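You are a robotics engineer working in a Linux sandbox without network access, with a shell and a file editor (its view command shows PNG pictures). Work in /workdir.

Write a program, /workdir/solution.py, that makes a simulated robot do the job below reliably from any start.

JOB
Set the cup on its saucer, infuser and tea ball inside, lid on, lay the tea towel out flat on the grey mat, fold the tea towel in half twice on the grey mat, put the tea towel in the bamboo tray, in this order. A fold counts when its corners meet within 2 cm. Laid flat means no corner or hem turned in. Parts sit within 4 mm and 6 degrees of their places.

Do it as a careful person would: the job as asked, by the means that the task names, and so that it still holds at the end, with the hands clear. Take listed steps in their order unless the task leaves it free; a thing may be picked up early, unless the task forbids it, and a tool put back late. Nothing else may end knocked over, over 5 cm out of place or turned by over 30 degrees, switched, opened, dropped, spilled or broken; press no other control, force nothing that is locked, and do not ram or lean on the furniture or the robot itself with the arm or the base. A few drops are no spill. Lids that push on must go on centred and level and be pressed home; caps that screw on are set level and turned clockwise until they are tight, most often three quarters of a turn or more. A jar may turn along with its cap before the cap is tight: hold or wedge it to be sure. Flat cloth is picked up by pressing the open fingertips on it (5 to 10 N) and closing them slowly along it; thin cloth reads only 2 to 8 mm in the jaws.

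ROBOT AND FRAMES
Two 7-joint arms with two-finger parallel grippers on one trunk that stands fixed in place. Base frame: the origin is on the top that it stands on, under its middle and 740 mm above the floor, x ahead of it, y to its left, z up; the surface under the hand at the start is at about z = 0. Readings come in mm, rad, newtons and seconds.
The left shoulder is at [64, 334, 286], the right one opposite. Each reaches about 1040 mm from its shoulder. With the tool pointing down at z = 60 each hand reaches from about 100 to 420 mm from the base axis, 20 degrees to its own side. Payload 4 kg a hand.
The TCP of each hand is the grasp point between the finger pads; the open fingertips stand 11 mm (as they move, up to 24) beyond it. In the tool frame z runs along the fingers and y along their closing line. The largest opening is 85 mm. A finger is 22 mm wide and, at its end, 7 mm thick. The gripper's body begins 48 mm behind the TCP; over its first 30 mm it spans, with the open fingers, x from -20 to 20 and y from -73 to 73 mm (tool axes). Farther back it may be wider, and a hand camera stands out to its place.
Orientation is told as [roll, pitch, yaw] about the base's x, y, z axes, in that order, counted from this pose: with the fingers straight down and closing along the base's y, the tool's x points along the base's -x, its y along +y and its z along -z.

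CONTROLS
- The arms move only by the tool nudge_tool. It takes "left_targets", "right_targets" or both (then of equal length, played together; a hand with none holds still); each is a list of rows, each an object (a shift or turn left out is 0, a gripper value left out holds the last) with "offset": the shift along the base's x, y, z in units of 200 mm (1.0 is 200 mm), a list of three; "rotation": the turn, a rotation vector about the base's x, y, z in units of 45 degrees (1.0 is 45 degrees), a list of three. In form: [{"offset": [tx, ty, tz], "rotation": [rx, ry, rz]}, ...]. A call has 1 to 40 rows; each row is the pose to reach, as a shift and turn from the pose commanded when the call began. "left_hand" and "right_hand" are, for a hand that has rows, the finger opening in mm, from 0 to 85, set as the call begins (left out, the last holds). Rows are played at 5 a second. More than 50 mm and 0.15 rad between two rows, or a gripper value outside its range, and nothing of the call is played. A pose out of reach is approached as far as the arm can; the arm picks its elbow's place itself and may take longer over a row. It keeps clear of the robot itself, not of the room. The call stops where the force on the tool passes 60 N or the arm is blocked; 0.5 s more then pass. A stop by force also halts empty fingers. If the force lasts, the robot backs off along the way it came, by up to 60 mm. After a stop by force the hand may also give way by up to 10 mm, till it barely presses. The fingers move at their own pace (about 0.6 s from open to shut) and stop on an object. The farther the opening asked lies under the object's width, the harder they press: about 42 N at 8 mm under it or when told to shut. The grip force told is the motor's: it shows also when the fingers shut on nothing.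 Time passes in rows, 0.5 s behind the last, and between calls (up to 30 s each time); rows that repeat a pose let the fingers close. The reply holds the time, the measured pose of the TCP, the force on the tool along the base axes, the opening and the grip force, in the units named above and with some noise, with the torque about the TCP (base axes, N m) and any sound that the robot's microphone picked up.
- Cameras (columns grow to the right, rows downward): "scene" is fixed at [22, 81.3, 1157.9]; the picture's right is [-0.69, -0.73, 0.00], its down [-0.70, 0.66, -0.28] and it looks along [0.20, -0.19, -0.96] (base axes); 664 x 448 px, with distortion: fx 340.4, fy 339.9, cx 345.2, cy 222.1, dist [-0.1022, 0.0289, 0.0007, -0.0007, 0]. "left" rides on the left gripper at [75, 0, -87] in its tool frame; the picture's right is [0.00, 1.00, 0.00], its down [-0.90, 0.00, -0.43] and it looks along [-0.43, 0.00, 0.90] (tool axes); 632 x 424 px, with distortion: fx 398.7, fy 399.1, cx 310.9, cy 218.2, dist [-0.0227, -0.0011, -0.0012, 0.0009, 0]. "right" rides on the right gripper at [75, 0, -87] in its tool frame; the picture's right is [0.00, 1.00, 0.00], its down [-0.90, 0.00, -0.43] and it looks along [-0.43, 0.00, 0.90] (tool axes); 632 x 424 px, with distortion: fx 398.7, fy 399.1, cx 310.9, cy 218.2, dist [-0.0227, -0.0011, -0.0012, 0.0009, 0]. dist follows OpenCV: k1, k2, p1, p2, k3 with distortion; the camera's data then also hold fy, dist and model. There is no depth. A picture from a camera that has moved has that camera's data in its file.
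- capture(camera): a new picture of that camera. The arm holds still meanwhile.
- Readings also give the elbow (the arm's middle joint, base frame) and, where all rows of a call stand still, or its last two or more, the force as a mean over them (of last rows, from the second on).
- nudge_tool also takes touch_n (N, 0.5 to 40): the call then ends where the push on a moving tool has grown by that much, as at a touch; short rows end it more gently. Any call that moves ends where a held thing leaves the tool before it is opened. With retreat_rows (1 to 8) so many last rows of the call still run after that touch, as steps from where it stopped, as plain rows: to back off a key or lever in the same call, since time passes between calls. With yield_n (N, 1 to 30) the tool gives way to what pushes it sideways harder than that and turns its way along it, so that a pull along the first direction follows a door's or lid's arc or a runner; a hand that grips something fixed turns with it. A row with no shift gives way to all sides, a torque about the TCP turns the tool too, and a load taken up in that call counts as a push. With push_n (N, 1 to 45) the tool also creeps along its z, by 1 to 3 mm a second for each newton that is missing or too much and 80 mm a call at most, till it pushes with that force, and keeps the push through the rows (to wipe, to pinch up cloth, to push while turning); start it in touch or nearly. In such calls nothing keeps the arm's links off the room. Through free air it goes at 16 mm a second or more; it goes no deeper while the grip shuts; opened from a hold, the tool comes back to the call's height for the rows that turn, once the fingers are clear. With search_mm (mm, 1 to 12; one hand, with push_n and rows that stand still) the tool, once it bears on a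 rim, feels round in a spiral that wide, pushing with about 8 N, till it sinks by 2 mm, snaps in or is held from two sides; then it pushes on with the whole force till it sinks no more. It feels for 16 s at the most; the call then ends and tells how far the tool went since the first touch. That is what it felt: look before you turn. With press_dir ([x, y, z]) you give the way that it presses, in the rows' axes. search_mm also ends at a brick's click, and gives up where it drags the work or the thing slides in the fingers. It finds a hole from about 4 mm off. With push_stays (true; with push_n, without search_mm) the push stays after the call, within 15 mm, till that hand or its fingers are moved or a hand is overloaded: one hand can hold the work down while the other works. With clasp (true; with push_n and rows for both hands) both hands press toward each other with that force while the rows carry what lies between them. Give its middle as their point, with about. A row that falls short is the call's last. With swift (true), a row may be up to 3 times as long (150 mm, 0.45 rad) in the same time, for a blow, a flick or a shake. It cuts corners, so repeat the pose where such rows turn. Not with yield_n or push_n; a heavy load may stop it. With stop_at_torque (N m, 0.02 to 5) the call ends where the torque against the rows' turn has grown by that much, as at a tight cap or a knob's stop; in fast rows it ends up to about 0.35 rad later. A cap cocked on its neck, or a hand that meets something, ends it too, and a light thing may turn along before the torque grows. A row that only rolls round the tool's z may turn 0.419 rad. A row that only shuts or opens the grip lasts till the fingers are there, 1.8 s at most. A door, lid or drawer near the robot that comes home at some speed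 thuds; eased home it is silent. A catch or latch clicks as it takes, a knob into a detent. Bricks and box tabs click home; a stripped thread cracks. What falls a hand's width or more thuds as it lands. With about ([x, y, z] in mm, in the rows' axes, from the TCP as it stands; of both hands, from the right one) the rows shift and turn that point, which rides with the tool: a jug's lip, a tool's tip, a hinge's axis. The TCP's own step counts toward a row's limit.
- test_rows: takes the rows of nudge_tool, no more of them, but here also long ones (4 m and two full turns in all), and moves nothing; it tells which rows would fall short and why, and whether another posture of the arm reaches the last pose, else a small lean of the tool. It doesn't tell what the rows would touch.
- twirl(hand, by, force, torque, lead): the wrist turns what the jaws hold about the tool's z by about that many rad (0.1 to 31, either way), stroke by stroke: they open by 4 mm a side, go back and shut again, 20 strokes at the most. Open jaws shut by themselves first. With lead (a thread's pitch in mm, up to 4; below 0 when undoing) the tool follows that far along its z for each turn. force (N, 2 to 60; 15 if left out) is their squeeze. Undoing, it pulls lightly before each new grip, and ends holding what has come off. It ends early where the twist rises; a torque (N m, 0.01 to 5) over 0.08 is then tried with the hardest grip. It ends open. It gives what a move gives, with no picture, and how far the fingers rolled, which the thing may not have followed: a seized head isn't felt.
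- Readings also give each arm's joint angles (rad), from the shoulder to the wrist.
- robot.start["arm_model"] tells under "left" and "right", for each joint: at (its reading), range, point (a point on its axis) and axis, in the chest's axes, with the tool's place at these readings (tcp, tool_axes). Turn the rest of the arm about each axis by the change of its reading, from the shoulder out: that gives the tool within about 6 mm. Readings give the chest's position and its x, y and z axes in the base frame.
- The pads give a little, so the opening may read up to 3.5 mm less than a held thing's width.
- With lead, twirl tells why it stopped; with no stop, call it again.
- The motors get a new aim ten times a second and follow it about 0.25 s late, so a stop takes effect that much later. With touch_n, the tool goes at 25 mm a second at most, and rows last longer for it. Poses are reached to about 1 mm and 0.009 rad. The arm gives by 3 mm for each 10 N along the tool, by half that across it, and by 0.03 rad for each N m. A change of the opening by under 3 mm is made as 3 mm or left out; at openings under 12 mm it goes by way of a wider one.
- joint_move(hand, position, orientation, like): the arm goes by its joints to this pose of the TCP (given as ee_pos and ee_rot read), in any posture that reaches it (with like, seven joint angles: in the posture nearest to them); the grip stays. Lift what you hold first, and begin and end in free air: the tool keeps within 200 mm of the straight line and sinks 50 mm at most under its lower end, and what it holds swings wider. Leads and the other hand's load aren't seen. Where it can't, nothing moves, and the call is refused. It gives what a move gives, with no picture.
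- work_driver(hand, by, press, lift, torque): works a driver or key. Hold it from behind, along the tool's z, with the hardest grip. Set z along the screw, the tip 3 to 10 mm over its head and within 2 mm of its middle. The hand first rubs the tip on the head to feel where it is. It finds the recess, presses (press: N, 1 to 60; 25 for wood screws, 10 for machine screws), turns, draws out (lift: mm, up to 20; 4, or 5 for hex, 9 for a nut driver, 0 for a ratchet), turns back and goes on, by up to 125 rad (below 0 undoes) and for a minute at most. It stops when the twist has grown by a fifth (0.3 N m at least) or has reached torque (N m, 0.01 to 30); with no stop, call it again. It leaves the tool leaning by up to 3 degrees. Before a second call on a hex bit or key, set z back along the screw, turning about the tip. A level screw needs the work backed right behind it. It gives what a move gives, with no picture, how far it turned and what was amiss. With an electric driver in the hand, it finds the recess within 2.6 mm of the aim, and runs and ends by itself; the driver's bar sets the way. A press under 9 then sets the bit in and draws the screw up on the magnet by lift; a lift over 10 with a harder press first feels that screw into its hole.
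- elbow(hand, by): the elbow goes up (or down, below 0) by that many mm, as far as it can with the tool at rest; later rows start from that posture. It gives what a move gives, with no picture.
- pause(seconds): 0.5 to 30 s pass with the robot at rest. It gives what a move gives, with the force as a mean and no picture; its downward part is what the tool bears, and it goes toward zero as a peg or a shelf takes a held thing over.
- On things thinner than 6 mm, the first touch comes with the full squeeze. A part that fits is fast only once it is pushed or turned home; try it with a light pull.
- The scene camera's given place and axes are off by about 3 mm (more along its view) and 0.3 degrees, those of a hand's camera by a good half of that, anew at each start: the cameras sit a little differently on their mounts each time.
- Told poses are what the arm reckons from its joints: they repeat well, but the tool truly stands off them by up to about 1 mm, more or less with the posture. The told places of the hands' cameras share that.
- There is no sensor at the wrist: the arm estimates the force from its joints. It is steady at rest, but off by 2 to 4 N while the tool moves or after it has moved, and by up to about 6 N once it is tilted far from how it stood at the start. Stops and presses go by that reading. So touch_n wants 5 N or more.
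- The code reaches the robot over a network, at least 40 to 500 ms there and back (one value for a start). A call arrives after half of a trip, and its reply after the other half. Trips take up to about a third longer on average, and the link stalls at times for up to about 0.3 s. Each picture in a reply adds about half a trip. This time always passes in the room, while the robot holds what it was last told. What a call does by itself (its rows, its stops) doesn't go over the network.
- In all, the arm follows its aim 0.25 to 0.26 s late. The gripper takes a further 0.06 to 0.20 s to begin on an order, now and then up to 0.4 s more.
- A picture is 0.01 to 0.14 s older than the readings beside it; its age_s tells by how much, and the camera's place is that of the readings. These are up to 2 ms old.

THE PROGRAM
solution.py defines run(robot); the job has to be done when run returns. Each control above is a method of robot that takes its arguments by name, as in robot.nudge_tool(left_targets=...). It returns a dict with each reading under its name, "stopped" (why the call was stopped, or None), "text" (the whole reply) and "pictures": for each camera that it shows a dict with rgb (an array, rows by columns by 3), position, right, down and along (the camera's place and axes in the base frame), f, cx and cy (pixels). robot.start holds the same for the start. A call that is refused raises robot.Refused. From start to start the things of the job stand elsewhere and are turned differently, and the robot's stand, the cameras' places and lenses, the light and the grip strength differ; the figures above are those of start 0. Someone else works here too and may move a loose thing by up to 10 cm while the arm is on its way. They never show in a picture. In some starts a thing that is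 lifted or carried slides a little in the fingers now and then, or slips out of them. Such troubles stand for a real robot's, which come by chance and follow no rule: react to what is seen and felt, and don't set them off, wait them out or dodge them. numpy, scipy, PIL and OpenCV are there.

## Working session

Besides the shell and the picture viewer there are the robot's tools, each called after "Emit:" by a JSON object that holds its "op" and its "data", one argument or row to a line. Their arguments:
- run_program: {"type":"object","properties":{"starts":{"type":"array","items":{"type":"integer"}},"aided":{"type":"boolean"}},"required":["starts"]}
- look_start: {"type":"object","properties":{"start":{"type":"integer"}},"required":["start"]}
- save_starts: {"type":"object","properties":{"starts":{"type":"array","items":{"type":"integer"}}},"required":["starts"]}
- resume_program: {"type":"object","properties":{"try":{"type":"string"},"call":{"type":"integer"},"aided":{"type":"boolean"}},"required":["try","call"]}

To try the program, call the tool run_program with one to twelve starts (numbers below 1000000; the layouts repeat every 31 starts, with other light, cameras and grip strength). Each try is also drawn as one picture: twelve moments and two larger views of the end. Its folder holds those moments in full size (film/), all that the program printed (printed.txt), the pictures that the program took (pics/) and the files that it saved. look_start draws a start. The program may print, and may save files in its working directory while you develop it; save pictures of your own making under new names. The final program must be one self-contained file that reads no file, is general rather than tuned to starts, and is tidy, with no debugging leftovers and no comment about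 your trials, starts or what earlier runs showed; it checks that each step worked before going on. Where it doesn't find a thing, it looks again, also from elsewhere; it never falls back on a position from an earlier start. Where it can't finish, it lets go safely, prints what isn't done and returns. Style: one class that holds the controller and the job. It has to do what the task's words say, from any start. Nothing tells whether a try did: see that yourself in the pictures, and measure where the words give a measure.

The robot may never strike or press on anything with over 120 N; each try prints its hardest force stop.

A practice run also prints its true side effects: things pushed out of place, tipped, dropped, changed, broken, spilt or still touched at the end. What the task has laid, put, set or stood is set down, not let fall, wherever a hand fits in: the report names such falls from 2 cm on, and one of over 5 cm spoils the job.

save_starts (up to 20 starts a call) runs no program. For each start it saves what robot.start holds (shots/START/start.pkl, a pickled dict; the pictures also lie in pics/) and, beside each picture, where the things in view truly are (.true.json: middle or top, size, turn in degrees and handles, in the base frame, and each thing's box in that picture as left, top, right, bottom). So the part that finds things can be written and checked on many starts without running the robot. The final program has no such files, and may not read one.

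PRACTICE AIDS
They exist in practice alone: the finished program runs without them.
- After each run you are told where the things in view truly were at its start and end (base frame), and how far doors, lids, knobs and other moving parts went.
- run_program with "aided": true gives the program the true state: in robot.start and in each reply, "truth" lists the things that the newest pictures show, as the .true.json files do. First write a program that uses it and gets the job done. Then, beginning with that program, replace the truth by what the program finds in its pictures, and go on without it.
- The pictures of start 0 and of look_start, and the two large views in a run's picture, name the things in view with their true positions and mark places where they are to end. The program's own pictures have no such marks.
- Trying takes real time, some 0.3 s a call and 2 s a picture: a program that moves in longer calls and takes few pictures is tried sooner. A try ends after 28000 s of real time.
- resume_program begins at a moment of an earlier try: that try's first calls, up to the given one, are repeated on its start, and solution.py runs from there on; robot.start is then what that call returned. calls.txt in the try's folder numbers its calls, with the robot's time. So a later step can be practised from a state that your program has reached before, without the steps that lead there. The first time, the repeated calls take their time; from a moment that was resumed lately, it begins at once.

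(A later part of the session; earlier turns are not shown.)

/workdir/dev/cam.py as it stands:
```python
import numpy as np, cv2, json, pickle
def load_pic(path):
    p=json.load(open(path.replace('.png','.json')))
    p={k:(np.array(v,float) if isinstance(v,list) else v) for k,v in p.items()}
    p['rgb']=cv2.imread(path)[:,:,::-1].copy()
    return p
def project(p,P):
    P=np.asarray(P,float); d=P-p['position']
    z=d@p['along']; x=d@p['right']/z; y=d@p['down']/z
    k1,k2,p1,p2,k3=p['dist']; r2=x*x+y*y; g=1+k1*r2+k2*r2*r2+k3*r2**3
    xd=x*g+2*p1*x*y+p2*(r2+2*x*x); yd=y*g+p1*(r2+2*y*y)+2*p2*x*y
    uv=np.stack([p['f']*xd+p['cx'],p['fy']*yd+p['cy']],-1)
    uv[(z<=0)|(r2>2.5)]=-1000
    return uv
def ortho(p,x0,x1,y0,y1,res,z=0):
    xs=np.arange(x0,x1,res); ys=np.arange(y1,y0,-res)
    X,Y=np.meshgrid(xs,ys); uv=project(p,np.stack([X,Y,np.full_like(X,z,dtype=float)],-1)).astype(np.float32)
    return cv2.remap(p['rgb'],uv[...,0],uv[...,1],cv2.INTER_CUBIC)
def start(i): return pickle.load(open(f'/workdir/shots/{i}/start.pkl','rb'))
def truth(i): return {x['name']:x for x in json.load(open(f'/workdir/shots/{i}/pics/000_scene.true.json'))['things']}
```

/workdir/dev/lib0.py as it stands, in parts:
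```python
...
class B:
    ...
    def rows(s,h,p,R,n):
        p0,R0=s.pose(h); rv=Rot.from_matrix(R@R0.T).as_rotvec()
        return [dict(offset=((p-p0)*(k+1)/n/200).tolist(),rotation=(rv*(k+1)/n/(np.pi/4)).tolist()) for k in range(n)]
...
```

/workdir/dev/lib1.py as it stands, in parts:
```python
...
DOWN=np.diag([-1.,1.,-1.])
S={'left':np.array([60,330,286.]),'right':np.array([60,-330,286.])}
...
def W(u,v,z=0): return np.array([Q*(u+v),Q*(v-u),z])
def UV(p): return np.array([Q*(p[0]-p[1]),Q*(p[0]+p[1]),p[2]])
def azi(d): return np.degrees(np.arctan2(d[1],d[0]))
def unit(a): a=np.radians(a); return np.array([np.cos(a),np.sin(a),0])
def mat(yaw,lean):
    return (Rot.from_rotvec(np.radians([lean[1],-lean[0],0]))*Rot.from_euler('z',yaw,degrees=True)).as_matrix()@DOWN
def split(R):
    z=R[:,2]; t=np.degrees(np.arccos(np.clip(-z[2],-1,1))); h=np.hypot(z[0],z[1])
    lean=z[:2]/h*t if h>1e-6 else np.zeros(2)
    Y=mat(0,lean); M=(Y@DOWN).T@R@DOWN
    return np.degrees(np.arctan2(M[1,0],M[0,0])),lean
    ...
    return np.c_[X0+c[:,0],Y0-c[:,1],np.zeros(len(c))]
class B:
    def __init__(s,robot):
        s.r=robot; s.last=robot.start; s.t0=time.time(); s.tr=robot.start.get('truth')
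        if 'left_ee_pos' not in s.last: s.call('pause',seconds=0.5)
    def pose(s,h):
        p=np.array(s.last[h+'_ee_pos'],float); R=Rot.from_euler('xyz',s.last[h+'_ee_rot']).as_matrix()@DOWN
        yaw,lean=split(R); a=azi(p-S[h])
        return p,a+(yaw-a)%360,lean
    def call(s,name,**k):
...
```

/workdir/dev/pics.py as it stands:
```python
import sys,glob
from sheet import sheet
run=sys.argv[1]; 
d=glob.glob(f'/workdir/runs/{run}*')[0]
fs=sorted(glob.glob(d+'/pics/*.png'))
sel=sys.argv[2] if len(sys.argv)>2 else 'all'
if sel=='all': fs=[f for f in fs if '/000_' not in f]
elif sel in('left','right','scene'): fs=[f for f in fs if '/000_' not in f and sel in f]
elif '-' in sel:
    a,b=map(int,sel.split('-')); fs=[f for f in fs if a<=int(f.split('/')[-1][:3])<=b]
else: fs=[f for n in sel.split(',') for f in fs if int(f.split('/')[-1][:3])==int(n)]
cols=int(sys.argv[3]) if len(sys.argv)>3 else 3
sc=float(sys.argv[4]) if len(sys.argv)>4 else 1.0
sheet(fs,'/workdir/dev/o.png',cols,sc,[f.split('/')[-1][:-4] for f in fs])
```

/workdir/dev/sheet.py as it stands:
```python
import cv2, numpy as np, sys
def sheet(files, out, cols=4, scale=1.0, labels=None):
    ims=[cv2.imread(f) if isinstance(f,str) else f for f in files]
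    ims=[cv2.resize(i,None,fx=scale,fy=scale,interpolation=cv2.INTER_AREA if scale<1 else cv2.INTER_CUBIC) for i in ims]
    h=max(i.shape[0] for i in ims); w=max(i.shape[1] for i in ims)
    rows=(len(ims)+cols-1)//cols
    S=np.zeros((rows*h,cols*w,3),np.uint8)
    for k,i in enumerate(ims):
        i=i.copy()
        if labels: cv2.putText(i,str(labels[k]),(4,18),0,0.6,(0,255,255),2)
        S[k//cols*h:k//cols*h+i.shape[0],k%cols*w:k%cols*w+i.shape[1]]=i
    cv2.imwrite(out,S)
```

View /workdir/dev/o.png

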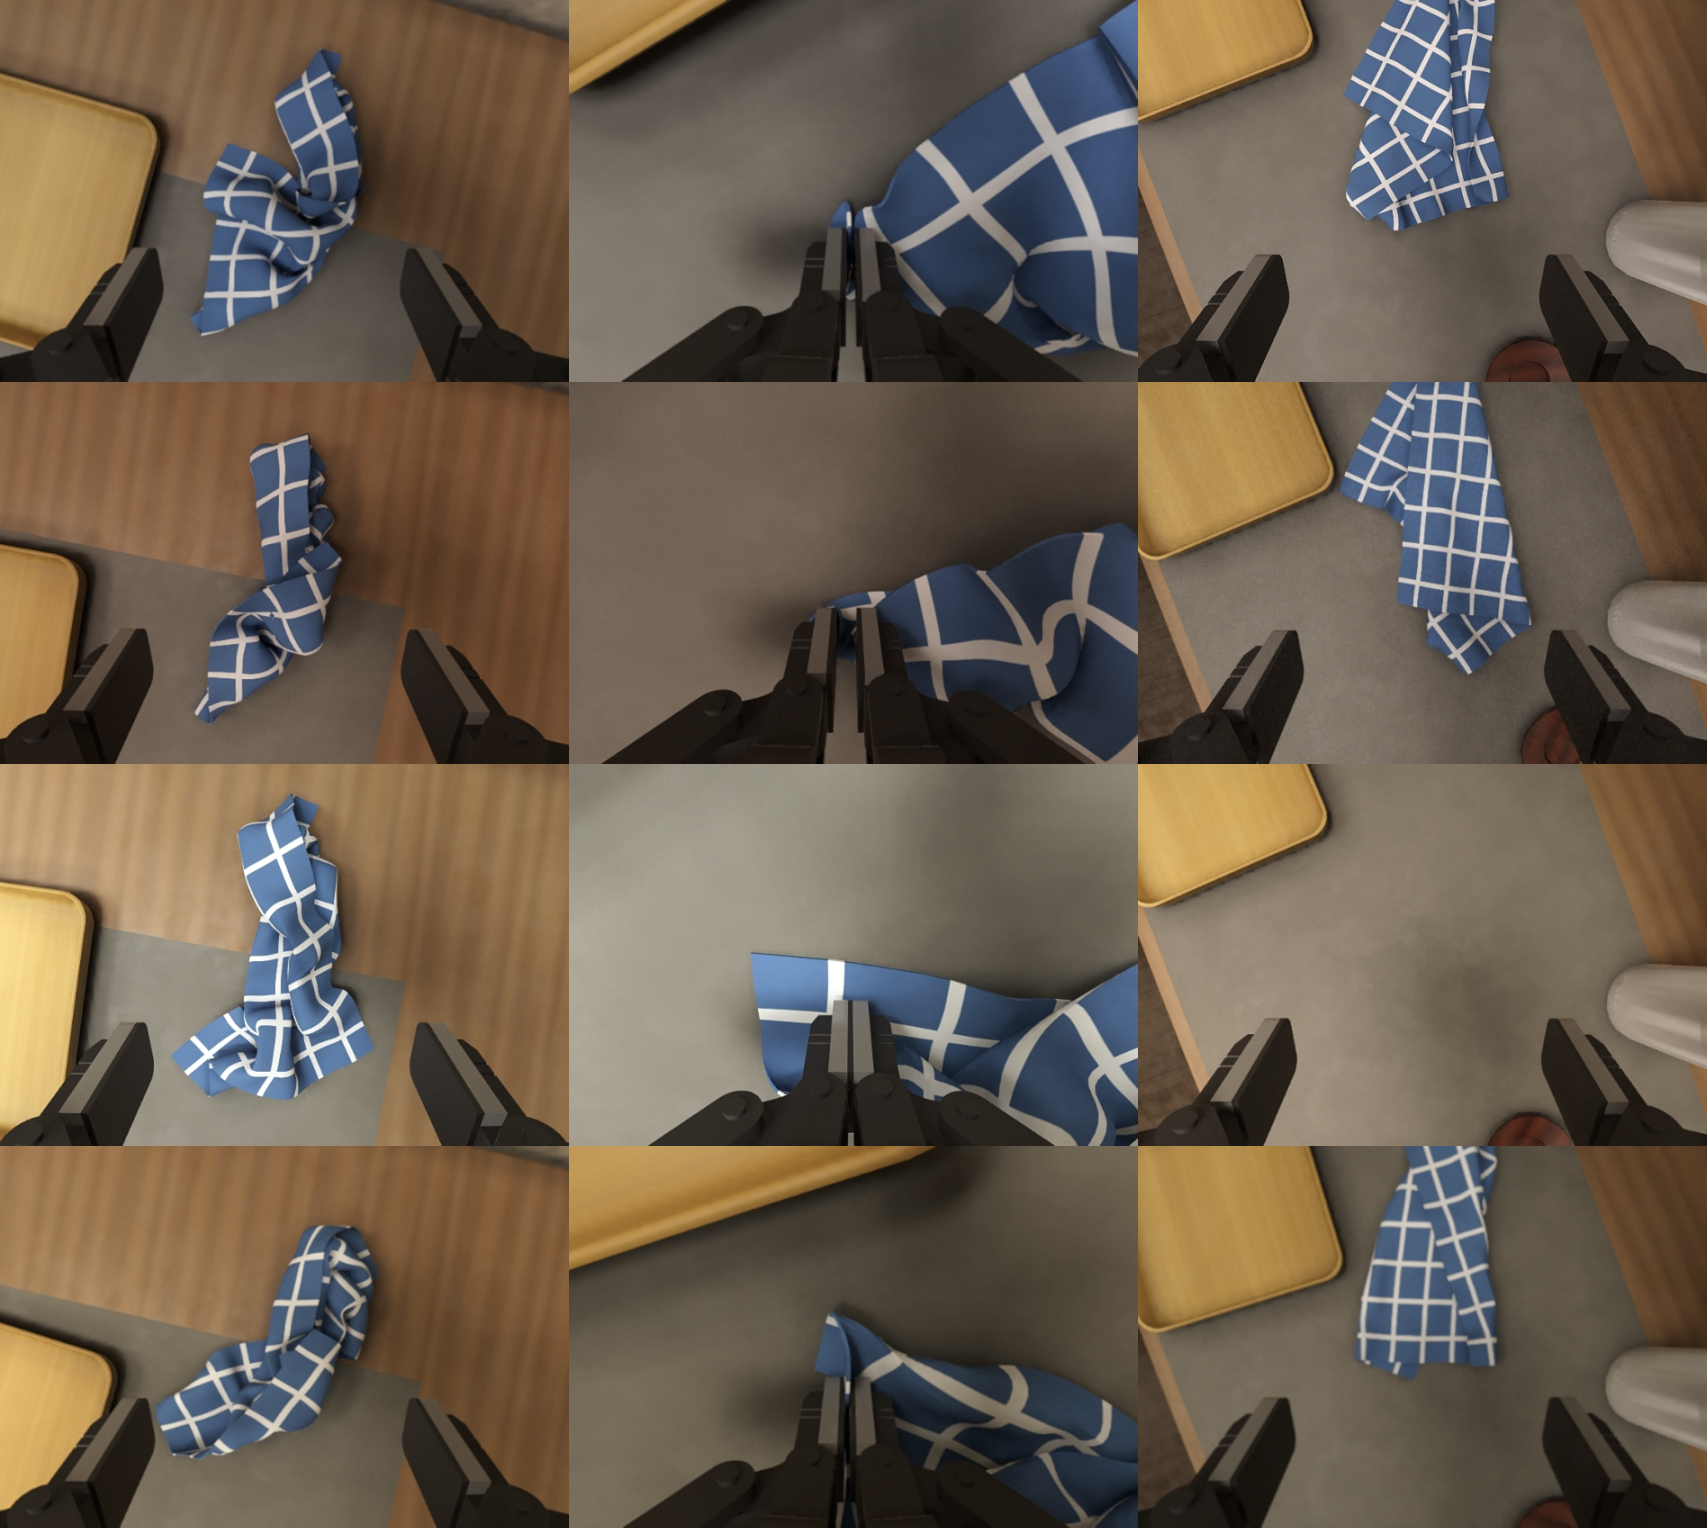

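```bash
cd /workdir/dev; python3 - <<'E'
import glob
from cam import *; from sheet import sheet
ims=[]
for s,k,c in ((2,-1,(320,-270)),(3,1,(480,-490)),(0,-1,(340,-330))):
    f=[x for x in sorted(glob.glob(f'../runs/004_start{s}/pics/*.png')) if '/000_' not in x][k]
    o=ortho(load_pic(f),c[0]-100,c[0]+100,c[1]-100,c[1]+100,1/3,1.5)[:,:,::-1].copy()
    for x in range(0,600,30):
        for y in range(0,600,30): cv2.circle(o,(x,y),1,(0,255,0),-1)
    ims.append(o)
sheet(ims,'o.png',3,1)
E
```

```text
(no output)
```

View /workdir/dev/o.png

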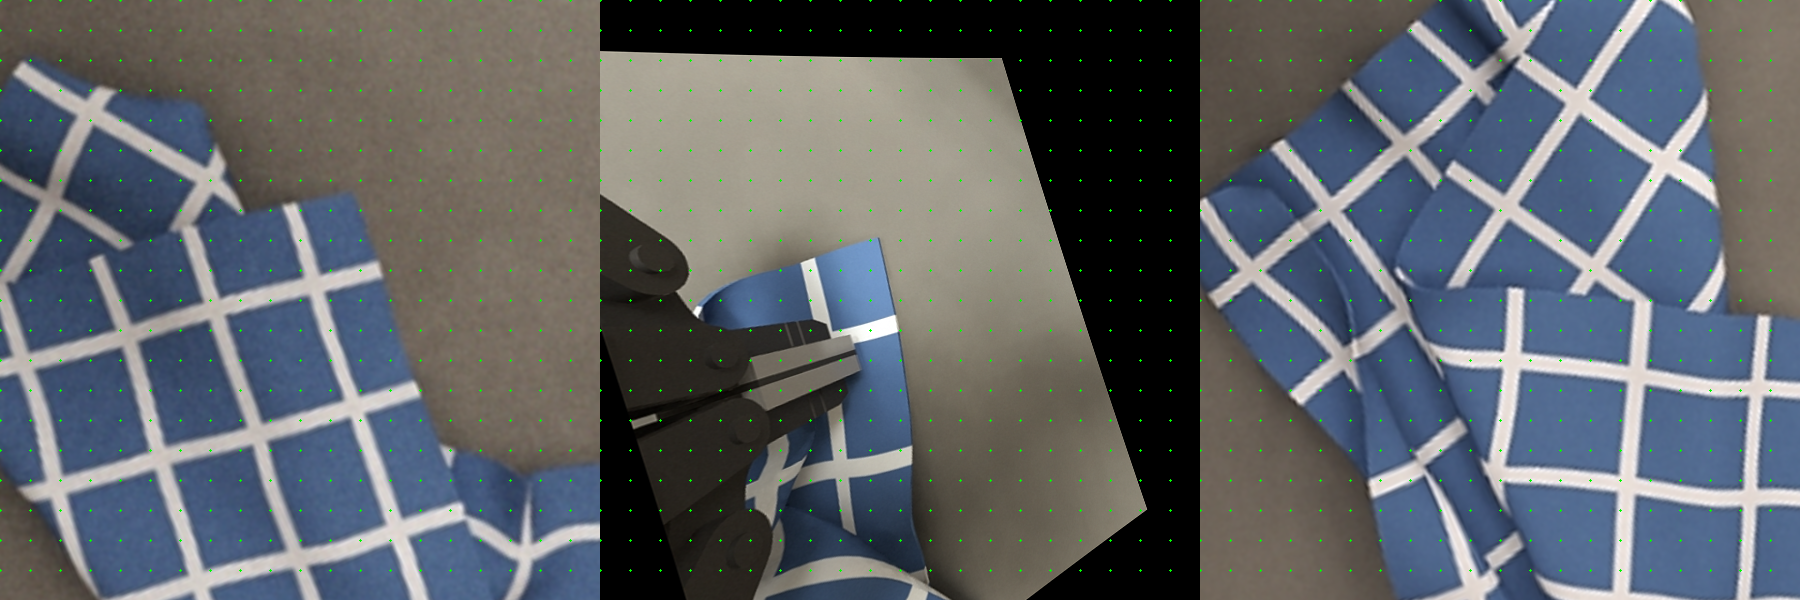

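```bash
cd /workdir/dev; python3 - <<'E'
s=open('lib1.py').read()
a=s.index('class B:')
s=s[:a]+'''
LOG=open('log.txt','w')
def log(*a): print(*a,file=LOG,flush=True)
TIP=24
def fix_lean(h,tip,lean):
    out=(tip-S[h])[:2]; out=out/np.linalg.norm(out)
    for t in np.arange(0,100,1.):
        for sg in (1,-1):
            l=lean+out*t*sg
            if reach_ok(h,tip-TIP*zdir(l),l): return l
    return lean
def zdir(l):
    t=np.hypot(*l); a=np.radians(t); k=np.sin(a)/t if t>1e-9 else 0
    return np.array([l[0]*k,l[1]*k,-np.cos(a)])
def reach_ok(h,p,lean):
    z=zdir(lean); w=p-310*z-S[h]; d=np.linalg.norm(w)
    if not 268<d<708: return False
    r=np.hypot(w[0],w[1]); e=np.arctan2(w[2],r)-np.arccos((314**2+d*d-421**2)/(2*314*d))
    return (w[0]*z[0]+w[1]*z[1])/r*np.cos(e)+z[2]*np.sin(e)>np.cos(np.radians(108))
class B:
    """poses are (fingertip point, yaw, lean)"""
    def __init__(s,robot):
        s.r=robot; s.last=robot.start; s.t0=time.time(); s.tr=robot.start.get('truth'); s.n=0
        if 'left_ee_pos' not in s.last: s.call('pause',seconds=0.5)
        s.towel()
    def pose(s,h):
        p=np.array(s.last[h+'_ee_pos'],float); R=Rot.from_euler('xyz',s.last[h+'_ee_rot']).as_matrix()@DOWN
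        yaw,lean=split(R); p=p+TIP*R[:,2]; a=azi(p-S[h])
        return p,a+(yaw-a)%360,lean
    def call(s,name,**k):
        t=time.time(); r=getattr(s.r,name)(**k); s.n+=1
        if 'left_ee_pos' in r: s.last=r
        log(f"#{s.n} {name} {time.time()-t:.0f}s t={r.get('time_s')}", [l[:60] for l in r['text'].split('\\n') if not l.startswith(('left','right','chest','time'))] if name!='capture' else k)
        return r
    def show(s,h):
        l=s.last; p,y,le=s.pose(h); log('  ',h,'uv',UV(p).round(1),'yaw',round(y),'lean',le.round(),'F',l[h+'_wrist_force'],'w',l[h+'_gripper_width'],'q',np.round(l[h+'_joint angles'],1).tolist())
    def go(s,step=46,hold=0,grip={},kw={},turn=0.135,**tg):
        tg={h:(v if isinstance(v,list) else [v]) for h,v in tg.items()}
        cur={h:s.pose(h) for h in tg}; tcp=lambda p,y,l:(p-TIP*zdir(l),mat(y,l))
        st={h:tcp(*cur[h]) for h in tg}; rows={h:[] for h in tg}; prev=dict(st)
        for i in range(max(len(v) for v in tg.values())):
            nx={}
            for h in tg:
                p,y,l=tg[h][min(i,len(tg[h])-1)]; p0,y0,l0=cur[h]
                p=p0 if p is None else np.array(p,float); a=azi(p-S[h])
                y=y0 if y is None else a+y[1] if isinstance(y,tuple) else a+(y-a)%360
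                l=l0 if l is None else fix_lean(h,p,np.array(l,float))
                nx[h]=(p,y,l)
            n=max(1,*[int(np.ceil(np.linalg.norm(nx[h][0]-cur[h][0])/step)) for h in tg])
            while True:
                seg_={h:[] for h in tg}; ok=True
                for h in tg:
                    pr=prev[h]
                    for k in range(1,n+1):
                        p,y,l=[a+(b-a)*k/n for a,b in zip(cur[h],nx[h])]
                        if k<n: l=fix_lean(h,p,l)
                        t=tcp(p,y,l); seg_[h].append(t)
                        if np.linalg.norm(t[0]-pr[0])>max(step,46)+2 or Rot.from_matrix(t[1]@pr[1].T).magnitude()>turn+.01: ok=False
                        pr=t
                if ok or n>150: break
                n=int(n*1.15)+1
            for h in tg: rows[h]+=seg_[h]; prev[h]=seg_[h][-1]
            cur=nx
        for h in tg: rows[h]+=[rows[h][-1]]*hold
        n=len(rows[h])
        for a in range(0,n,40):
            k=dict(kw)
            for h in tg:
                p0,R0=st[h]
                k[h+'_targets']=[dict(offset=((p-p0)/200).tolist(),rotation=(Rot.from_matrix(R@R0.T).as_rotvec()/(np.pi/4)).tolist()) for p,R in rows[h][a:a+40]]
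                st[h]=rows[h][a:a+40][-1]
                if h in grip: k[h+'_hand']=grip[h]
            r=s.call('nudge_tool',**k)
            if r['stopped']: break
        for h in tg:
            s.show(h)
            e=np.linalg.norm(s.pose(h)[0]-cur[h][0])
            if e>4 and not kw: log('   MISS',round(e))
        return r
    def cap(s,c):
        r=s.call('capture',camera=c); s.tr=r.get('truth'); s.towel(); return r['pictures'][c]
    def towel(s):
        x=[x for x in s.tr or [] if x['name']=='tea towel']
        if x:
            s.cs=np.array(x[0]['own_corners']); s.open=x[0]['lies_open']; log('   towel uv',[UV(c).round().astype(int).tolist() for c in s.cs],x[0]['lies_open'],x[0]['top_z'])
    def view(s,h,c,psi=180,d=400):
        a=azi(c-S[h]); lean=unit(a+psi+180)[:2]*25
        for t in range(60):
            l=lean+unit(a)[:2]*t
            R=mat(a+psi,l); along=R@np.array([-.43,0,.903]); p=c-along*d-R@np.array([75,0,-87.])
            if reach_ok(h,p,l): break
        return (p+TIP*R[:,2],a+psi,l)
    def look(s,h,c,psi=180,d=400,**other):
        s.go(**{h:s.view(h,c,psi,d)},grip={h:85},**other); return s.cap(h)
    def ppose(s,h,c,close):
        a=azi(c-S[h]); y0=s.pose(h)[1]
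        ys=[y for y in (close+90+180*k for k in range(-3,4)) if 35<y-a<325]; y=min(ys,key=lambda y:abs(y-y0)*.5+abs(y-a-180))
        c=np.array([c[0],c[1],0.])
        for t in range(0,45):
            for sg in (1,-1):
                l=unit(y)[:2]*t*sg
                if reach_ok(h,c-TIP*zdir(l),l): return c+[0,0,11*np.sin(np.radians(t))],y,l
        return c,y,np.zeros(2)
    def pinch(s,w=40,push=6,**tg):
        """tg: hand=(point, azimuth of the closing line)"""
        P={h:s.ppose(h,*v) for h,v in tg.items()}; up=np.array([0,0,1.])
        s.go(**{h:[(c+60*up,y,l),(c+7*up,y,l)] for h,(c,y,l) in P.items()},grip={h:w for h in P})
        for h,(c,y,l) in P.items():
            s.go(**{h:(c-10*up,y,l)},step=5,kw=dict(touch_n=6))
            s.go(**{h:(None,None,None)},hold=1,grip={h:0},kw=dict(push_n=push))
V=(0,0); K=(None,None,None); UP=np.array([0,0,1.])
def corner_dirs(cs,i):
    a=cs[(i+1)%4]-cs[i]; b=cs[i-1]-cs[i]; a[2]=b[2]=0
    return a/np.linalg.norm(a),b/np.linalg.norm(b)
'''
open('lib2.py','w').write(s)
E
cat > e3.py <<'E'
def run(robot):
    b=B(robot); b.cap('left')
    c=b.cs[1]; d=unit(azi(W(.75,-.66)))
    b.pinch(left=(c+d*28,azi(d)),w=30)
    b.cap('left')
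    b.go(left=[(b.pose('left')[0]+UP*150,None,V),(W(250,0,340),None,V)],right=[(W(600,-50,180),None,V),(W(505,0,340),None,V)],hold=2)
    b.cap('left');b.cap('right');b.cap('scene')
    b.go(left=[(W(250,-20,290),None,V),(W(250,280,15),None,V)],right=[(W(505,-20,290),None,V),(W(505,280,15),None,V)])
    b.cap('scene')
    b.go(left=K,right=K,hold=2,grip=dict(left=40,right=40))
    b.go(left=(b.pose('left')[0]+UP*100,None,V),right=(b.pose('right')[0]+UP*100,None,V))
    b.look('left',W(380,140),d=520,right=(W(700,50,250),('psi',180),V))
E
cat lib2.py e3.py > ../solution.py
```

```text
(no output)
```

Emit:
{"op": "resume_program", "data": {
  "try": "004_start2",
  "call": 14,
  "aided": true
}}

```text
start 2: the program ran to its end; ended at 65 s after 15 calls; force stops 0; side effects: none; picture: runs/005_start2/film.png
truly, at the start (base frame, mm): wooden saucer middle [89.0, -151.0, 8.0], turned -84.0 degrees; tall tea cup middle [197.0, 22.0, 39.0], turned 53.0 degrees; tea infuser middle [124.0, 77.0, 29.0], turned 53.0 degrees; tea ball middle [182.0, 153.0, 16.0], turned 53.0 degrees; tea cup lid middle [255.0, 97.0, 19.0], turned 53.0 degrees; tea towel middle [506.0, -640.0, 26.0], its own corners [[569.0, -730.0, 1.0], [549.0, -663.0, 1.0], [432.0, -497.0, 1.0], [510.0, -682.0, 46.0]], 17% lying open; grey mat top [300.0, -223.0, 0.0], turned 135.0 degrees; towel basket top [617.0, -324.0, 4.0], turned 136.0 degrees; bamboo tray middle [617.0, -324.0, 14.0], turned 136.0 degrees
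truly, at the end (base frame, mm): wooden saucer middle [89.0, -151.0, 8.0], turned -84.0 degrees; tall tea cup middle [197.0, 22.0, 39.0], turned 53.0 degrees; tea infuser middle [124.0, 77.0, 29.0], turned 53.0 degrees; tea ball middle [182.0, 153.0, 16.0], turned 53.0 degrees; tea cup lid middle [255.0, 97.0, 19.0], turned 53.0 degrees; tea towel middle [373.0, -143.0, 5.0], its own corners [[144.0, -118.0, 1.0], [377.0, 57.0, 1.0], [563.0, -130.0, 5.0], [416.0, -349.0, 1.0]], 83% lying open; grey mat top [300.0, -223.0, 0.0], turned 135.0 degrees; towel basket top [617.0, -324.0, 4.0], turned 136.0 degrees; bamboo tray middle [617.0, -324.0, 14.0], turned 136.0 degrees
```

```bash
cd /workdir/dev; d=$(ls -d ../runs/* | tail -1); echo $d; cat $d/log.txt; python3 pics.py $(basename $d) all 3 0.9
```

```text
../runs/005_start2
   towel uv [[301, 23, 1], [401, 76, 1], [665, -85, 20], [546, 92, 5]] 0.47 27.0
#1 capture 2s t=None {'camera': 'left'}
   towel uv [[301, 23, 1], [401, 76, 1], [665, -85, 20], [546, 92, 5]] 0.47 27.0
#2 nudge_tool 14s t=38.6 []
   left uv [421.4  56.6   6.2] yaw 184 lean [-0.  0.] F [-1.2, 1.2, 0.1] w 29.6 q [1.2, 1.1, 0.2, 1.0, -0.2, 1.1, -1.1]
#3 nudge_tool 6s t=40.1 ['stopped in row 3 (left hand): the force on the tool changed ']
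   left uv [422.   56.7   1.8] yaw 184 lean [-0. -0.] F [-1.0, 0.2, 1.8] w 29.6 q [1.2, 1.1, 0.2, 1.0, -0.2, 1.1, -1.1]
#4 nudge_tool 27s t=46.2 []
   left uv [422.4  56.2   2.2] yaw 184 lean [ 0. -1.] F [0.2, 1.0, 6.1] w 2.8 q [1.2, 1.1, 0.2, 1.0, -0.2, 1.1, -1.1]
#5 capture 4s t=None {'camera': 'left'}
   towel uv [[300, 25, 1], [414, 68, 1], [665, -85, 20], [546, 92, 5]] 0.46 27.0
#6 nudge_tool 15s t=50.2 []
   left uv [248.4   1.  336.8] yaw 184 lean [-0.  1.] F [-2.1, 0.4, -0.3] w 2.4 q [1.5, 0.5, 0.2, 1.0, -0.1, 1.6, -1.3]
   right uv [ 5.050e+02 -3.000e-01  3.398e+02] yaw 192 lean [0. 0.] F [-0.5, 1.1, 0.5] w 2.4 q [0.1, -0.0, 0.2, 1.7, 0.0, 1.5, 0.3]
#7 capture 2s t=None {'camera': 'left'}
   towel uv [[189, -54, 115], [242, 10, 326], [489, 9, 338], [515, 40, 102]] 0.21 353.0
#8 capture 3s t=None {'camera': 'right'}
   towel uv [[182, -34, 113], [242, 10, 326], [489, 9, 338], [519, 31, 101]] 0.21 353.0
#9 capture 3s t=None {'camera': 'scene'}
   towel uv [[185, -45, 113], [242, 10, 326], [489, 9, 338], [516, 40, 102]] 0.21 353.0
#10 nudge_tool 16s t=55.6 []
   left uv [251.1 278.8  15.3] yaw 183 lean [0. 0.] F [-1.9, 1.5, -0.4] w 2.4 q [0.9, 0.7, 0.2, 1.9, -0.2, 0.6, -0.6]
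   right uv [505.3 278.5  15. ] yaw 192 lean [0. 0.] F [1.0, 0.3, 2.0] w 2.4 q [0.4, 0.8, 0.1, 1.6, -0.1, 0.8, -0.1]
#11 capture 3s t=None {'camera': 'scene'}
   towel uv [[185, 18, 1], [245, 288, 5], [489, 295, 1], [541, 47, 1]] 0.8 32.0
#12 nudge_tool 7s t=59.0 []
   left uv [250.1 279.7  14. ] yaw 184 lean [0. 0.] F [-1.7, 1.8, -0.2] w 40.4 q [0.9, 0.7, 0.2, 1.9, -0.2, 0.6, -0.6]
   right uv [504.6 279.6  15.2] yaw 192 lean [0. 0.] F [1.0, -0.5, 1.3] w 40.4 q [0.4, 0.8, 0.1, 1.6, -0.1, 0.8, -0.1]
#13 nudge_tool 3s t=61.2 []
   left uv [250.6 279.1 114.8] yaw 184 lean [0. 0.] F [-0.7, 1.0, -0.1] w 40.4 q [0.9, 0.5, 0.2, 1.8, -0.1, 0.9, -0.7]
   right uv [504.6 279.2 114.1] yaw 192 lean [0. 0.] F [0.2, -0.6, 1.7] w 40.4 q [0.4, 0.7, 0.1, 1.5, -0.1, 1.0, -0.1]
#14 nudge_tool 4s t=64.1 []
   left uv [363.2 143.8 388.1] yaw 122 lean [ 13. -21.] F [0.1, 0.7, 1.2] w 85.2 q [1.0, 0.3, 0.0, 1.3, -0.0, 1.1, -0.0]
   right uv [700.2  50.  250.3] yaw 165 lean [0. 0.] F [-0.5, -0.5, 0.9] w 40.4 q [-0.1, 0.5, 0.2, 1.4, -0.1, 1.3, 0.1]
#15 capture 1s t=None {'camera': 'left'}
   towel uv [[185, 18, 1], [226, 307, 1], [490, 306, 5], [541, 47, 1]] 0.83 34.0
```

View /workdir/dev/o.png

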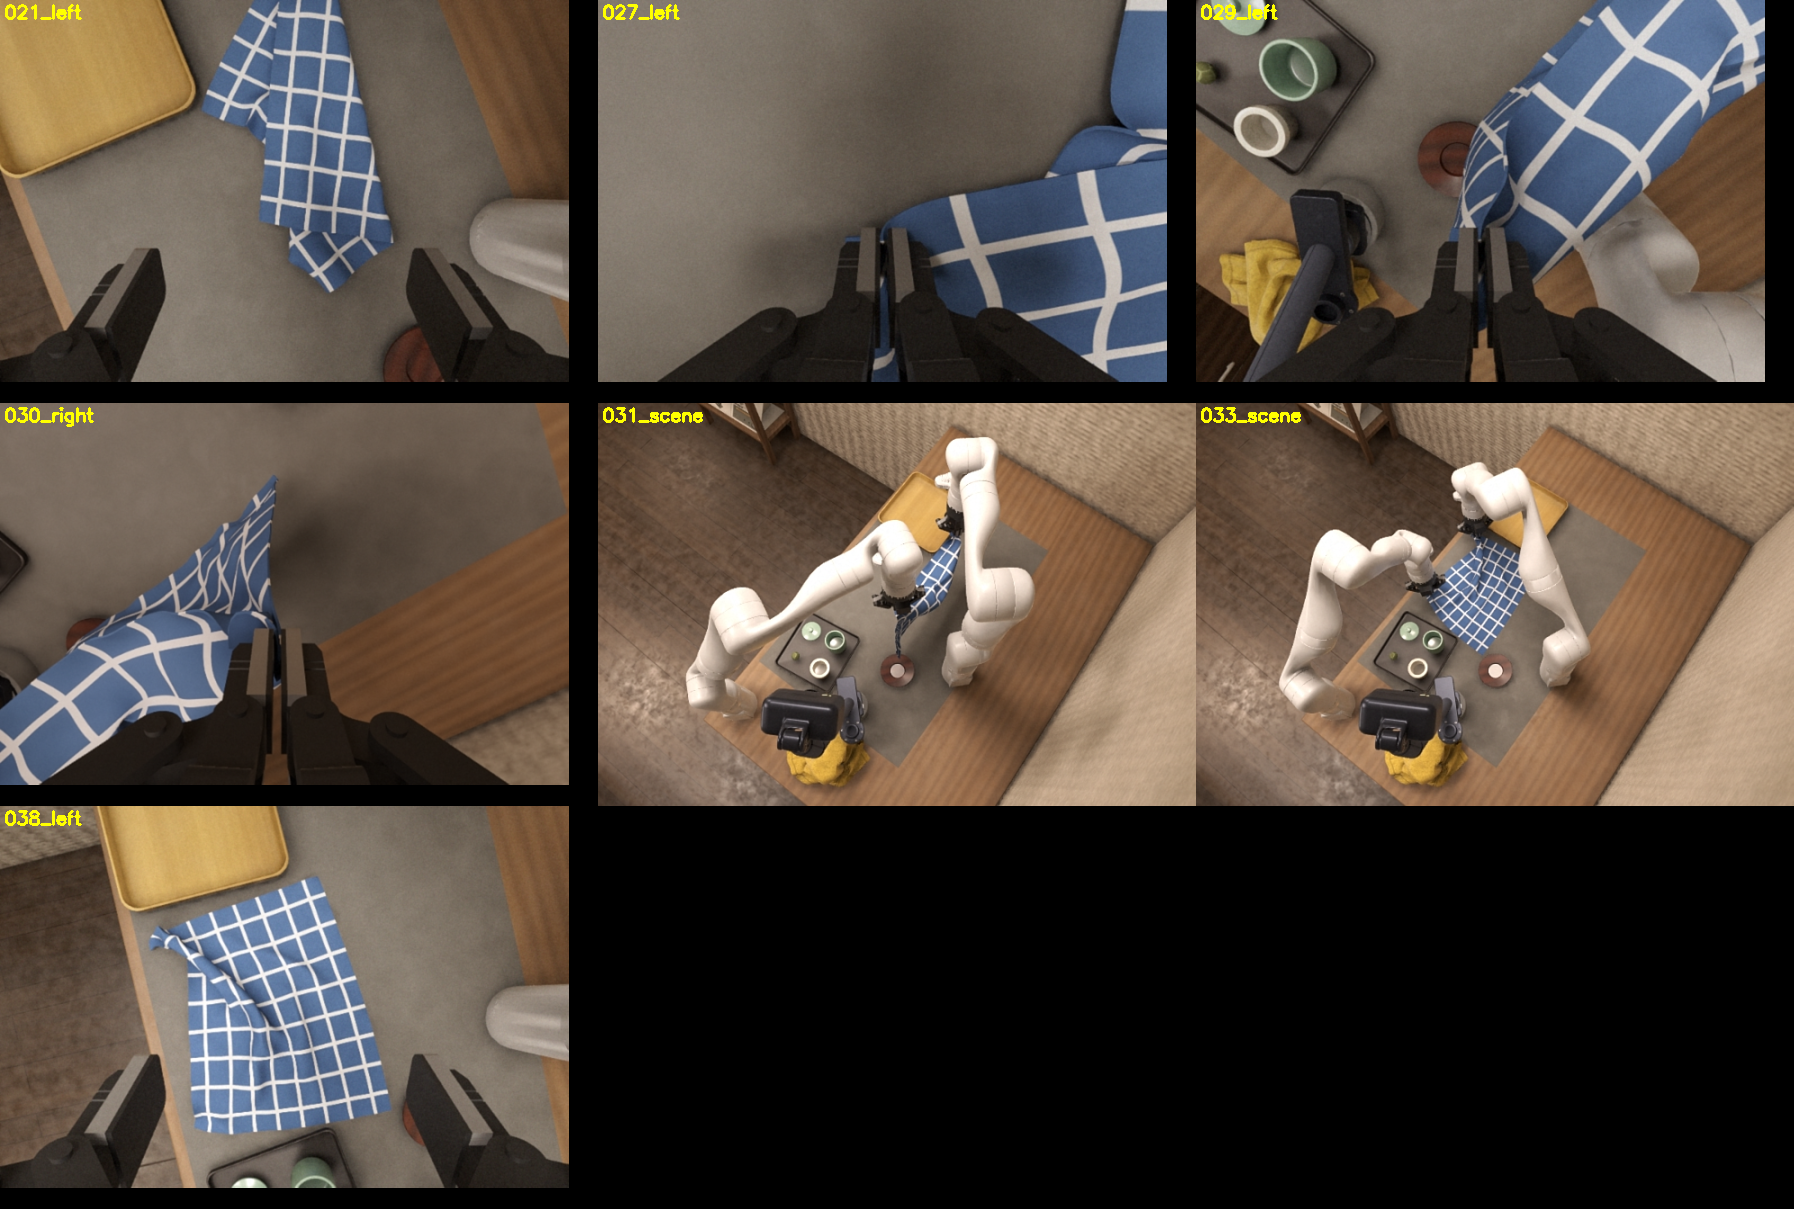

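```bash
cd /workdir/dev; cat >> cam.py <<'E'
Q=np.sqrt(.5)
def ortho_uv(p,u0,u1,v0,v1,res,z=1.5):
    U,V=np.meshgrid(np.arange(u0,u1,res),np.arange(v1,v0,-res))
    uv=project(p,np.stack([Q*(U+V),Q*(V-U),np.full_like(U,z,dtype=float)],-1)).astype(np.float32)
    return cv2.remap(p['rgb'],uv[...,0],uv[...,1],cv2.INTER_CUBIC)
E
python3 - <<'E'
from cam import *
p=load_pic('../runs/005_start2/pics/038_left.png')
o=ortho_uv(p,130,630,-60,360,0.5)
cv2.imwrite('o.png',o[:,:,::-1])
def prof(a,b):
    a=np.array(a,float);b=np.array(b,float);L=np.linalg.norm(b-a);t=np.arange(-10,L+10,.25)
    P=a+t[:,None]*(b-a)/L; uv=project(p,np.c_[Q*(P[:,0]+P[:,1]),Q*(P[:,1]-P[:,0]),np.full(len(t),1.)]).astype(np.float32)
    v=cv2.remap(p['rgb'],uv[None,:,0],uv[None,:,1],cv2.INTER_CUBIC)[0].astype(float)
    w=v[:,0]>140; e=t[np.flatnonzero(np.diff(w.astype(int)))]; bl=t[np.flatnonzero((v[:,2]-v[:,0])>10)]
    print('edges',bl[0],bl[-1],'lines',((e[::2]+e[1::2])/2-bl[0]).round(1),(e[1::2]-e[::2]))
prof((185,28),(541,57)); prof((193,18),(234,307)); prof((531,47),(505,250))
E
```

```text
edges 4.5 361.25 lines [ 28.8  72.  114.8 160.5 199.5 242.2 285.  327.4] [ 6.5   6.5   7.   69.    7.5   7.    7.    6.75]Traceback (most recent call last):
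  File "<stdin>", line 11, in <module>
  File "<stdin>", line 10, in prof
ValueError: operands could not be broadcast together with shapes (9,) (8,) 
```

View /workdir/dev/o.png

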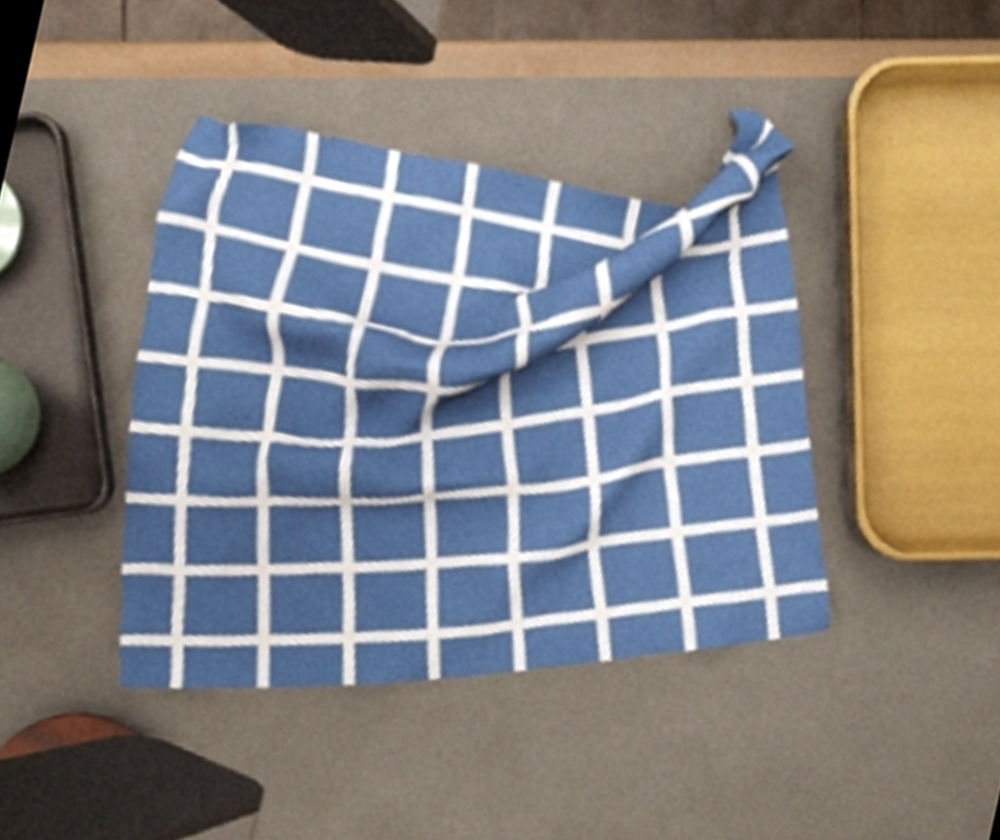

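```bash
cd /workdir/dev; python3 - <<'E'
s=open('lib2.py').read()
s=s.replace("def ppose(s,h,c,close):","def ppose(s,h,c,close,yaw=None):").replace("        c=np.array([c[0],c[1],0.])\n","        if yaw is not None: y=min(ys,key=lambda y:abs(y-yaw))\n        c=np.array([c[0],c[1],0.])\n")
s=s.replace("np.set_printoptions","").replace("LOG=open","np.set_printoptions(suppress=True)\nLOG=open")
open('lib2.py','w').write(s)
E
cat > e4.py <<'E'
def run(robot):
    b=B(robot); b.cap('left')
    c0,c3=b.cs[0],b.cs[3]; e=(c3-c0)*[1,1,0]; e/=np.linalg.norm(e); n=np.array([-e[1],e[0],0])
    b.pinch(left=(c0+e*13+n*17,azi(n),135),right=(c3-e*13+n*17,azi(n),315),w=24)
    b.cap('left'); b.cap('right')
    pl,yl,_=b.pose('left'); pr,yr,_=b.pose('right')
    m=W(370,140,335); L=[];R=[]
    for t in (0,30,60,90):
        d=unit(azi(e)-t*(azi(e)+135)/90)
        L.append((m-d*155,yl-t,V)); R.append((m+d*155,yr-t,V))
    b.go(left=[(pl+UP*150+n*60+e*8,None,V)]+L,right=[(pr+UP*150+n*60-e*8,None,V)]+R)
    b.go(left=(m-d*215,None,V),step=3,kw=dict(touch_n=5))
    b.call('pause',seconds=.5); b.show('left'); b.show('right')
    b.cap('right')
    w=np.linalg.norm(b.pose('left')[0]-b.pose('right')[0]); log('width',w); w=w/2-2
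    b.go(left=[(W(250,130+w,300),None,V),(W(300,130+w,235),None,V),(W(520,130+w,8),None,V)],right=[(W(250,130-w,300),None,V),(W(300,130-w,235),None,V),(W(520,130-w,8),None,V)])
    b.cap('right')
    b.go(left=K,right=K,hold=1,grip=dict(left=40,right=40))
    b.go(left=(b.pose('left')[0]+UP*100,None,V),right=(b.pose('right')[0]+UP*100,None,V))
    b.look('left',W(380,130),d=520,right=(W(700,50,250),('psi',180),V))
E
cat lib2.py e4.py > ../solution.py
```

```text
(no output)
```

Emit:
{"op": "resume_program", "data": {
  "try": "005_start2",
  "call": 28,
  "aided": true
}}

```text
start 2: the program ran to its end; ended at 102 s after 18 calls; force stops 0; side effects: none; picture: runs/006_start2/film.png
truly, at the start (base frame, mm): wooden saucer middle [89.0, -151.0, 8.0], turned -84.0 degrees; tall tea cup middle [197.0, 22.0, 39.0], turned 53.0 degrees; tea infuser middle [124.0, 77.0, 29.0], turned 53.0 degrees; tea ball middle [182.0, 153.0, 16.0], turned 53.0 degrees; tea cup lid middle [255.0, 97.0, 19.0], turned 53.0 degrees; tea towel middle [506.0, -640.0, 26.0], its own corners [[569.0, -730.0, 1.0], [549.0, -663.0, 1.0], [432.0, -497.0, 1.0], [510.0, -682.0, 46.0]], 17% lying open; grey mat top [300.0, -223.0, 0.0], turned 135.0 degrees; towel basket top [617.0, -324.0, 4.0], turned 136.0 degrees; bamboo tray middle [617.0, -324.0, 14.0], turned 136.0 degrees
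truly, at the end (base frame, mm): wooden saucer middle [89.0, -151.0, 8.0], turned -84.0 degrees; tall tea cup middle [197.0, 22.0, 39.0], turned 53.0 degrees; tea infuser middle [124.0, 77.0, 29.0], turned 53.0 degrees; tea ball middle [182.0, 153.0, 16.0], turned 53.0 degrees; tea cup lid middle [255.0, 97.0, 19.0], turned 53.0 degrees; tea towel middle [371.0, -144.0, 5.0], its own corners [[142.0, -123.0, 1.0], [370.0, 60.0, 1.0], [562.0, -126.0, 10.0], [411.0, -351.0, 1.0]], 84% lying open; grey mat top [300.0, -223.0, 0.0], turned 135.0 degrees; towel basket top [620.0, -330.0, 4.0], turned 135.0 degrees; bamboo tray middle [620.0, -330.0, 14.0], turned 135.0 degrees
```

```bash
cd /workdir/dev; d=$(ls -d ../runs/* | tail -1); echo $d; tail -3 ../runs/005_start2/calls.txt; cat $d/log.txt; python3 pics.py $(basename $d) all 3 0.8
```

```text
../runs/006_start2
27 61.2 s nudge_tool
28 64.1 s nudge_tool
29 64.5 s capture
   towel uv [[185, 18, 1], [226, 307, 1], [490, 306, 5], [541, 47, 1]] 0.83 34.0
#1 capture 1s t=None {'camera': 'left'}
   towel uv [[185, 18, 1], [226, 307, 1], [490, 306, 5], [541, 47, 1]] 0.83 34.0
#2 nudge_tool 9s t=70.9 []
   left uv [196.6  36.4   7.1] yaw 139 lean [ 0. -0.] F [-0.5, -0.2, 1.8] w 23.6 q [1.3, 0.7, 0.0, 1.8, -0.0, 0.6, -0.6]
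   right uv [526.6  63.7   7.6] yaw 320 lean [ 0. -0.] F [-0.3, -1.0, 2.9] w 23.6 q [-0.2, 0.6, -0.3, 2.1, 0.4, 0.4, 2.0]
#3 nudge_tool 5s t=72.5 ['stopped in row 3 (left hand): the force on the tool changed ']
   left uv [196.8  36.3   2.1] yaw 140 lean [ 0. -0.] F [-1.5, 0.1, 1.9] w 23.6 q [1.3, 0.7, 0.0, 1.8, -0.0, 0.6, -0.6]
#4 nudge_tool 9s t=74.5 []
   left uv [197.8  36.4   1.8] yaw 140 lean [ 0. -1.] F [-0.9, 0.8, 5.3] w 0.0 q [1.3, 0.7, 0.0, 1.8, -0.0, 0.6, -0.6]
#5 nudge_tool 6s t=76.1 ['stopped in row 3 (right hand): the force on the tool changed']
   right uv [526.8  64.4   1.7] yaw 320 lean [ 0. -0.] F [1.3, -0.9, 3.5] w 23.6 q [-0.2, 0.6, -0.3, 2.1, 0.4, 0.4, 2.0]
#6 nudge_tool 9s t=78.1 []
   right uv [527.   63.7   1.4] yaw 320 lean [ 0. -0.] F [-0.5, -0.1, 8.1] w 0.0 q [-0.2, 0.6, -0.3, 2.2, 0.4, 0.4, 2.0]
#7 capture 4s t=None {'camera': 'left'}
   towel uv [[185, 15, 1], [219, 304, 1], [492, 307, 7], [540, 45, 1]] 0.83 34.0
#8 capture 3s t=None {'camera': 'right'}
   towel uv [[185, 15, 1], [219, 304, 1], [492, 307, 7], [540, 45, 1]] 0.83 34.0
#9 nudge_tool 11s t=84.3 []
   left uv [369.9 294.9 335.1] yaw 50 lean [-0. -0.] F [-2.0, 0.7, 0.1] w 0.0 q [0.7, 0.6, -0.1, 0.8, 0.1, 1.7, 1.5]
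   right uv [369.2 -14.8 333.3] yaw 230 lean [ 0. -0.] F [-0.4, -0.5, 1.8] w 0.0 q [-0.4, -0.3, -0.5, 1.9, -0.1, 1.5, 0.9]
#10 nudge_tool 8s t=89.4 []
   left uv [369.9 355.4 334.8] yaw 50 lean [ 0. -0.] F [-1.9, -0.3, 0.1] w 0.0 q [0.6, 0.7, -0.1, 0.8, 0.1, 1.7, 1.6]
#11 pause 3s t=90.7 []
   left uv [370.2 355.  334.7] yaw 50 lean [ 0. -0.] F [-2.0, -0.4, 0.1] w 0.0 q [0.6, 0.7, -0.1, 0.8, 0.1, 1.7, 1.6]
   right uv [369.6 -14.6 333.3] yaw 230 lean [0. 0.] F [-0.3, -0.7, 2.2] w 0.0 q [-0.4, -0.3, -0.5, 1.9, -0.1, 1.5, 0.9]
#12 capture 2s t=None {'camera': 'right'}
   towel uv [[187, 13, 1], [219, 304, 1], [492, 307, 7], [539, 42, 1]] 0.84 33.0
width 369.5445297993044
#13 nudge_tool 7s t=95.1 []
   left uv [519.4 312.6   7.9] yaw 50 lean [ 1. -1.] F [-1.8, 1.5, 0.7] w 0.0 q [0.7, 1.2, -0.1, 0.6, 0.1, 1.3, 1.5]
   right uv [520.2 -53.6   8.4] yaw 230 lean [-0.  0.] F [-1.5, 0.5, 1.0] w 0.0 q [-0.4, 0.5, -0.2, 2.4, 0.5, 0.3, 0.7]
#14 capture 3s t=None {'camera': 'right'}
   towel uv [[187, 13, 1], [219, 304, 1], [494, 308, 8], [539, 42, 1]] 0.84 33.0
#15 nudge_tool 5s t=97.3 []
   left uv [519.2 312.7   7.8] yaw 50 lean [ 1. -1.] F [-1.5, 1.5, 0.4] w 40.0 q [0.7, 1.2, -0.1, 0.6, 0.1, 1.3, 1.5]
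   right uv [520.2 -53.5   8.1] yaw 230 lean [-0.  0.] F [-1.5, 0.5, 1.1] w 40.0 q [-0.4, 0.5, -0.2, 2.4, 0.5, 0.2, 0.7]
#16 nudge_tool 4s t=98.9 []
   left uv [519.5 313.4 108.3] yaw 50 lean [ 3. -3.] F [-0.3, 0.3, 0.6] w 40.0 q [0.7, 1.1, -0.1, 0.6, 0.1, 1.4, 1.5]
   right uv [519.6 -53.6 108.3] yaw 230 lean [-0. -0.] F [0.5, -1.1, 1.3] w 40.0 q [-0.7, 0.3, -0.5, 2.3, 0.2, 0.6, 0.9]
#17 nudge_tool 3s t=101.8 []
   left uv [363.5 133.9 387.9] yaw 121 lean [ 13. -22.] F [-0.3, 0.7, 0.6] w 84.8 q [1.1, 0.3, 0.1, 1.3, -0.0, 1.1, 0.0]
   right uv [700.   50.4 249.8] yaw 165 lean [0. 0.] F [-1.5, -0.6, -0.5] w 40.0 q [-0.4, 0.5, -0.3, 1.4, 0.1, 1.3, -0.1]
#18 capture 2s t=None {'camera': 'left'}
   towel uv [[187, 13, 1], [219, 304, 1], [486, 308, 10], [539, 42, 1]] 0.84 34.0
```

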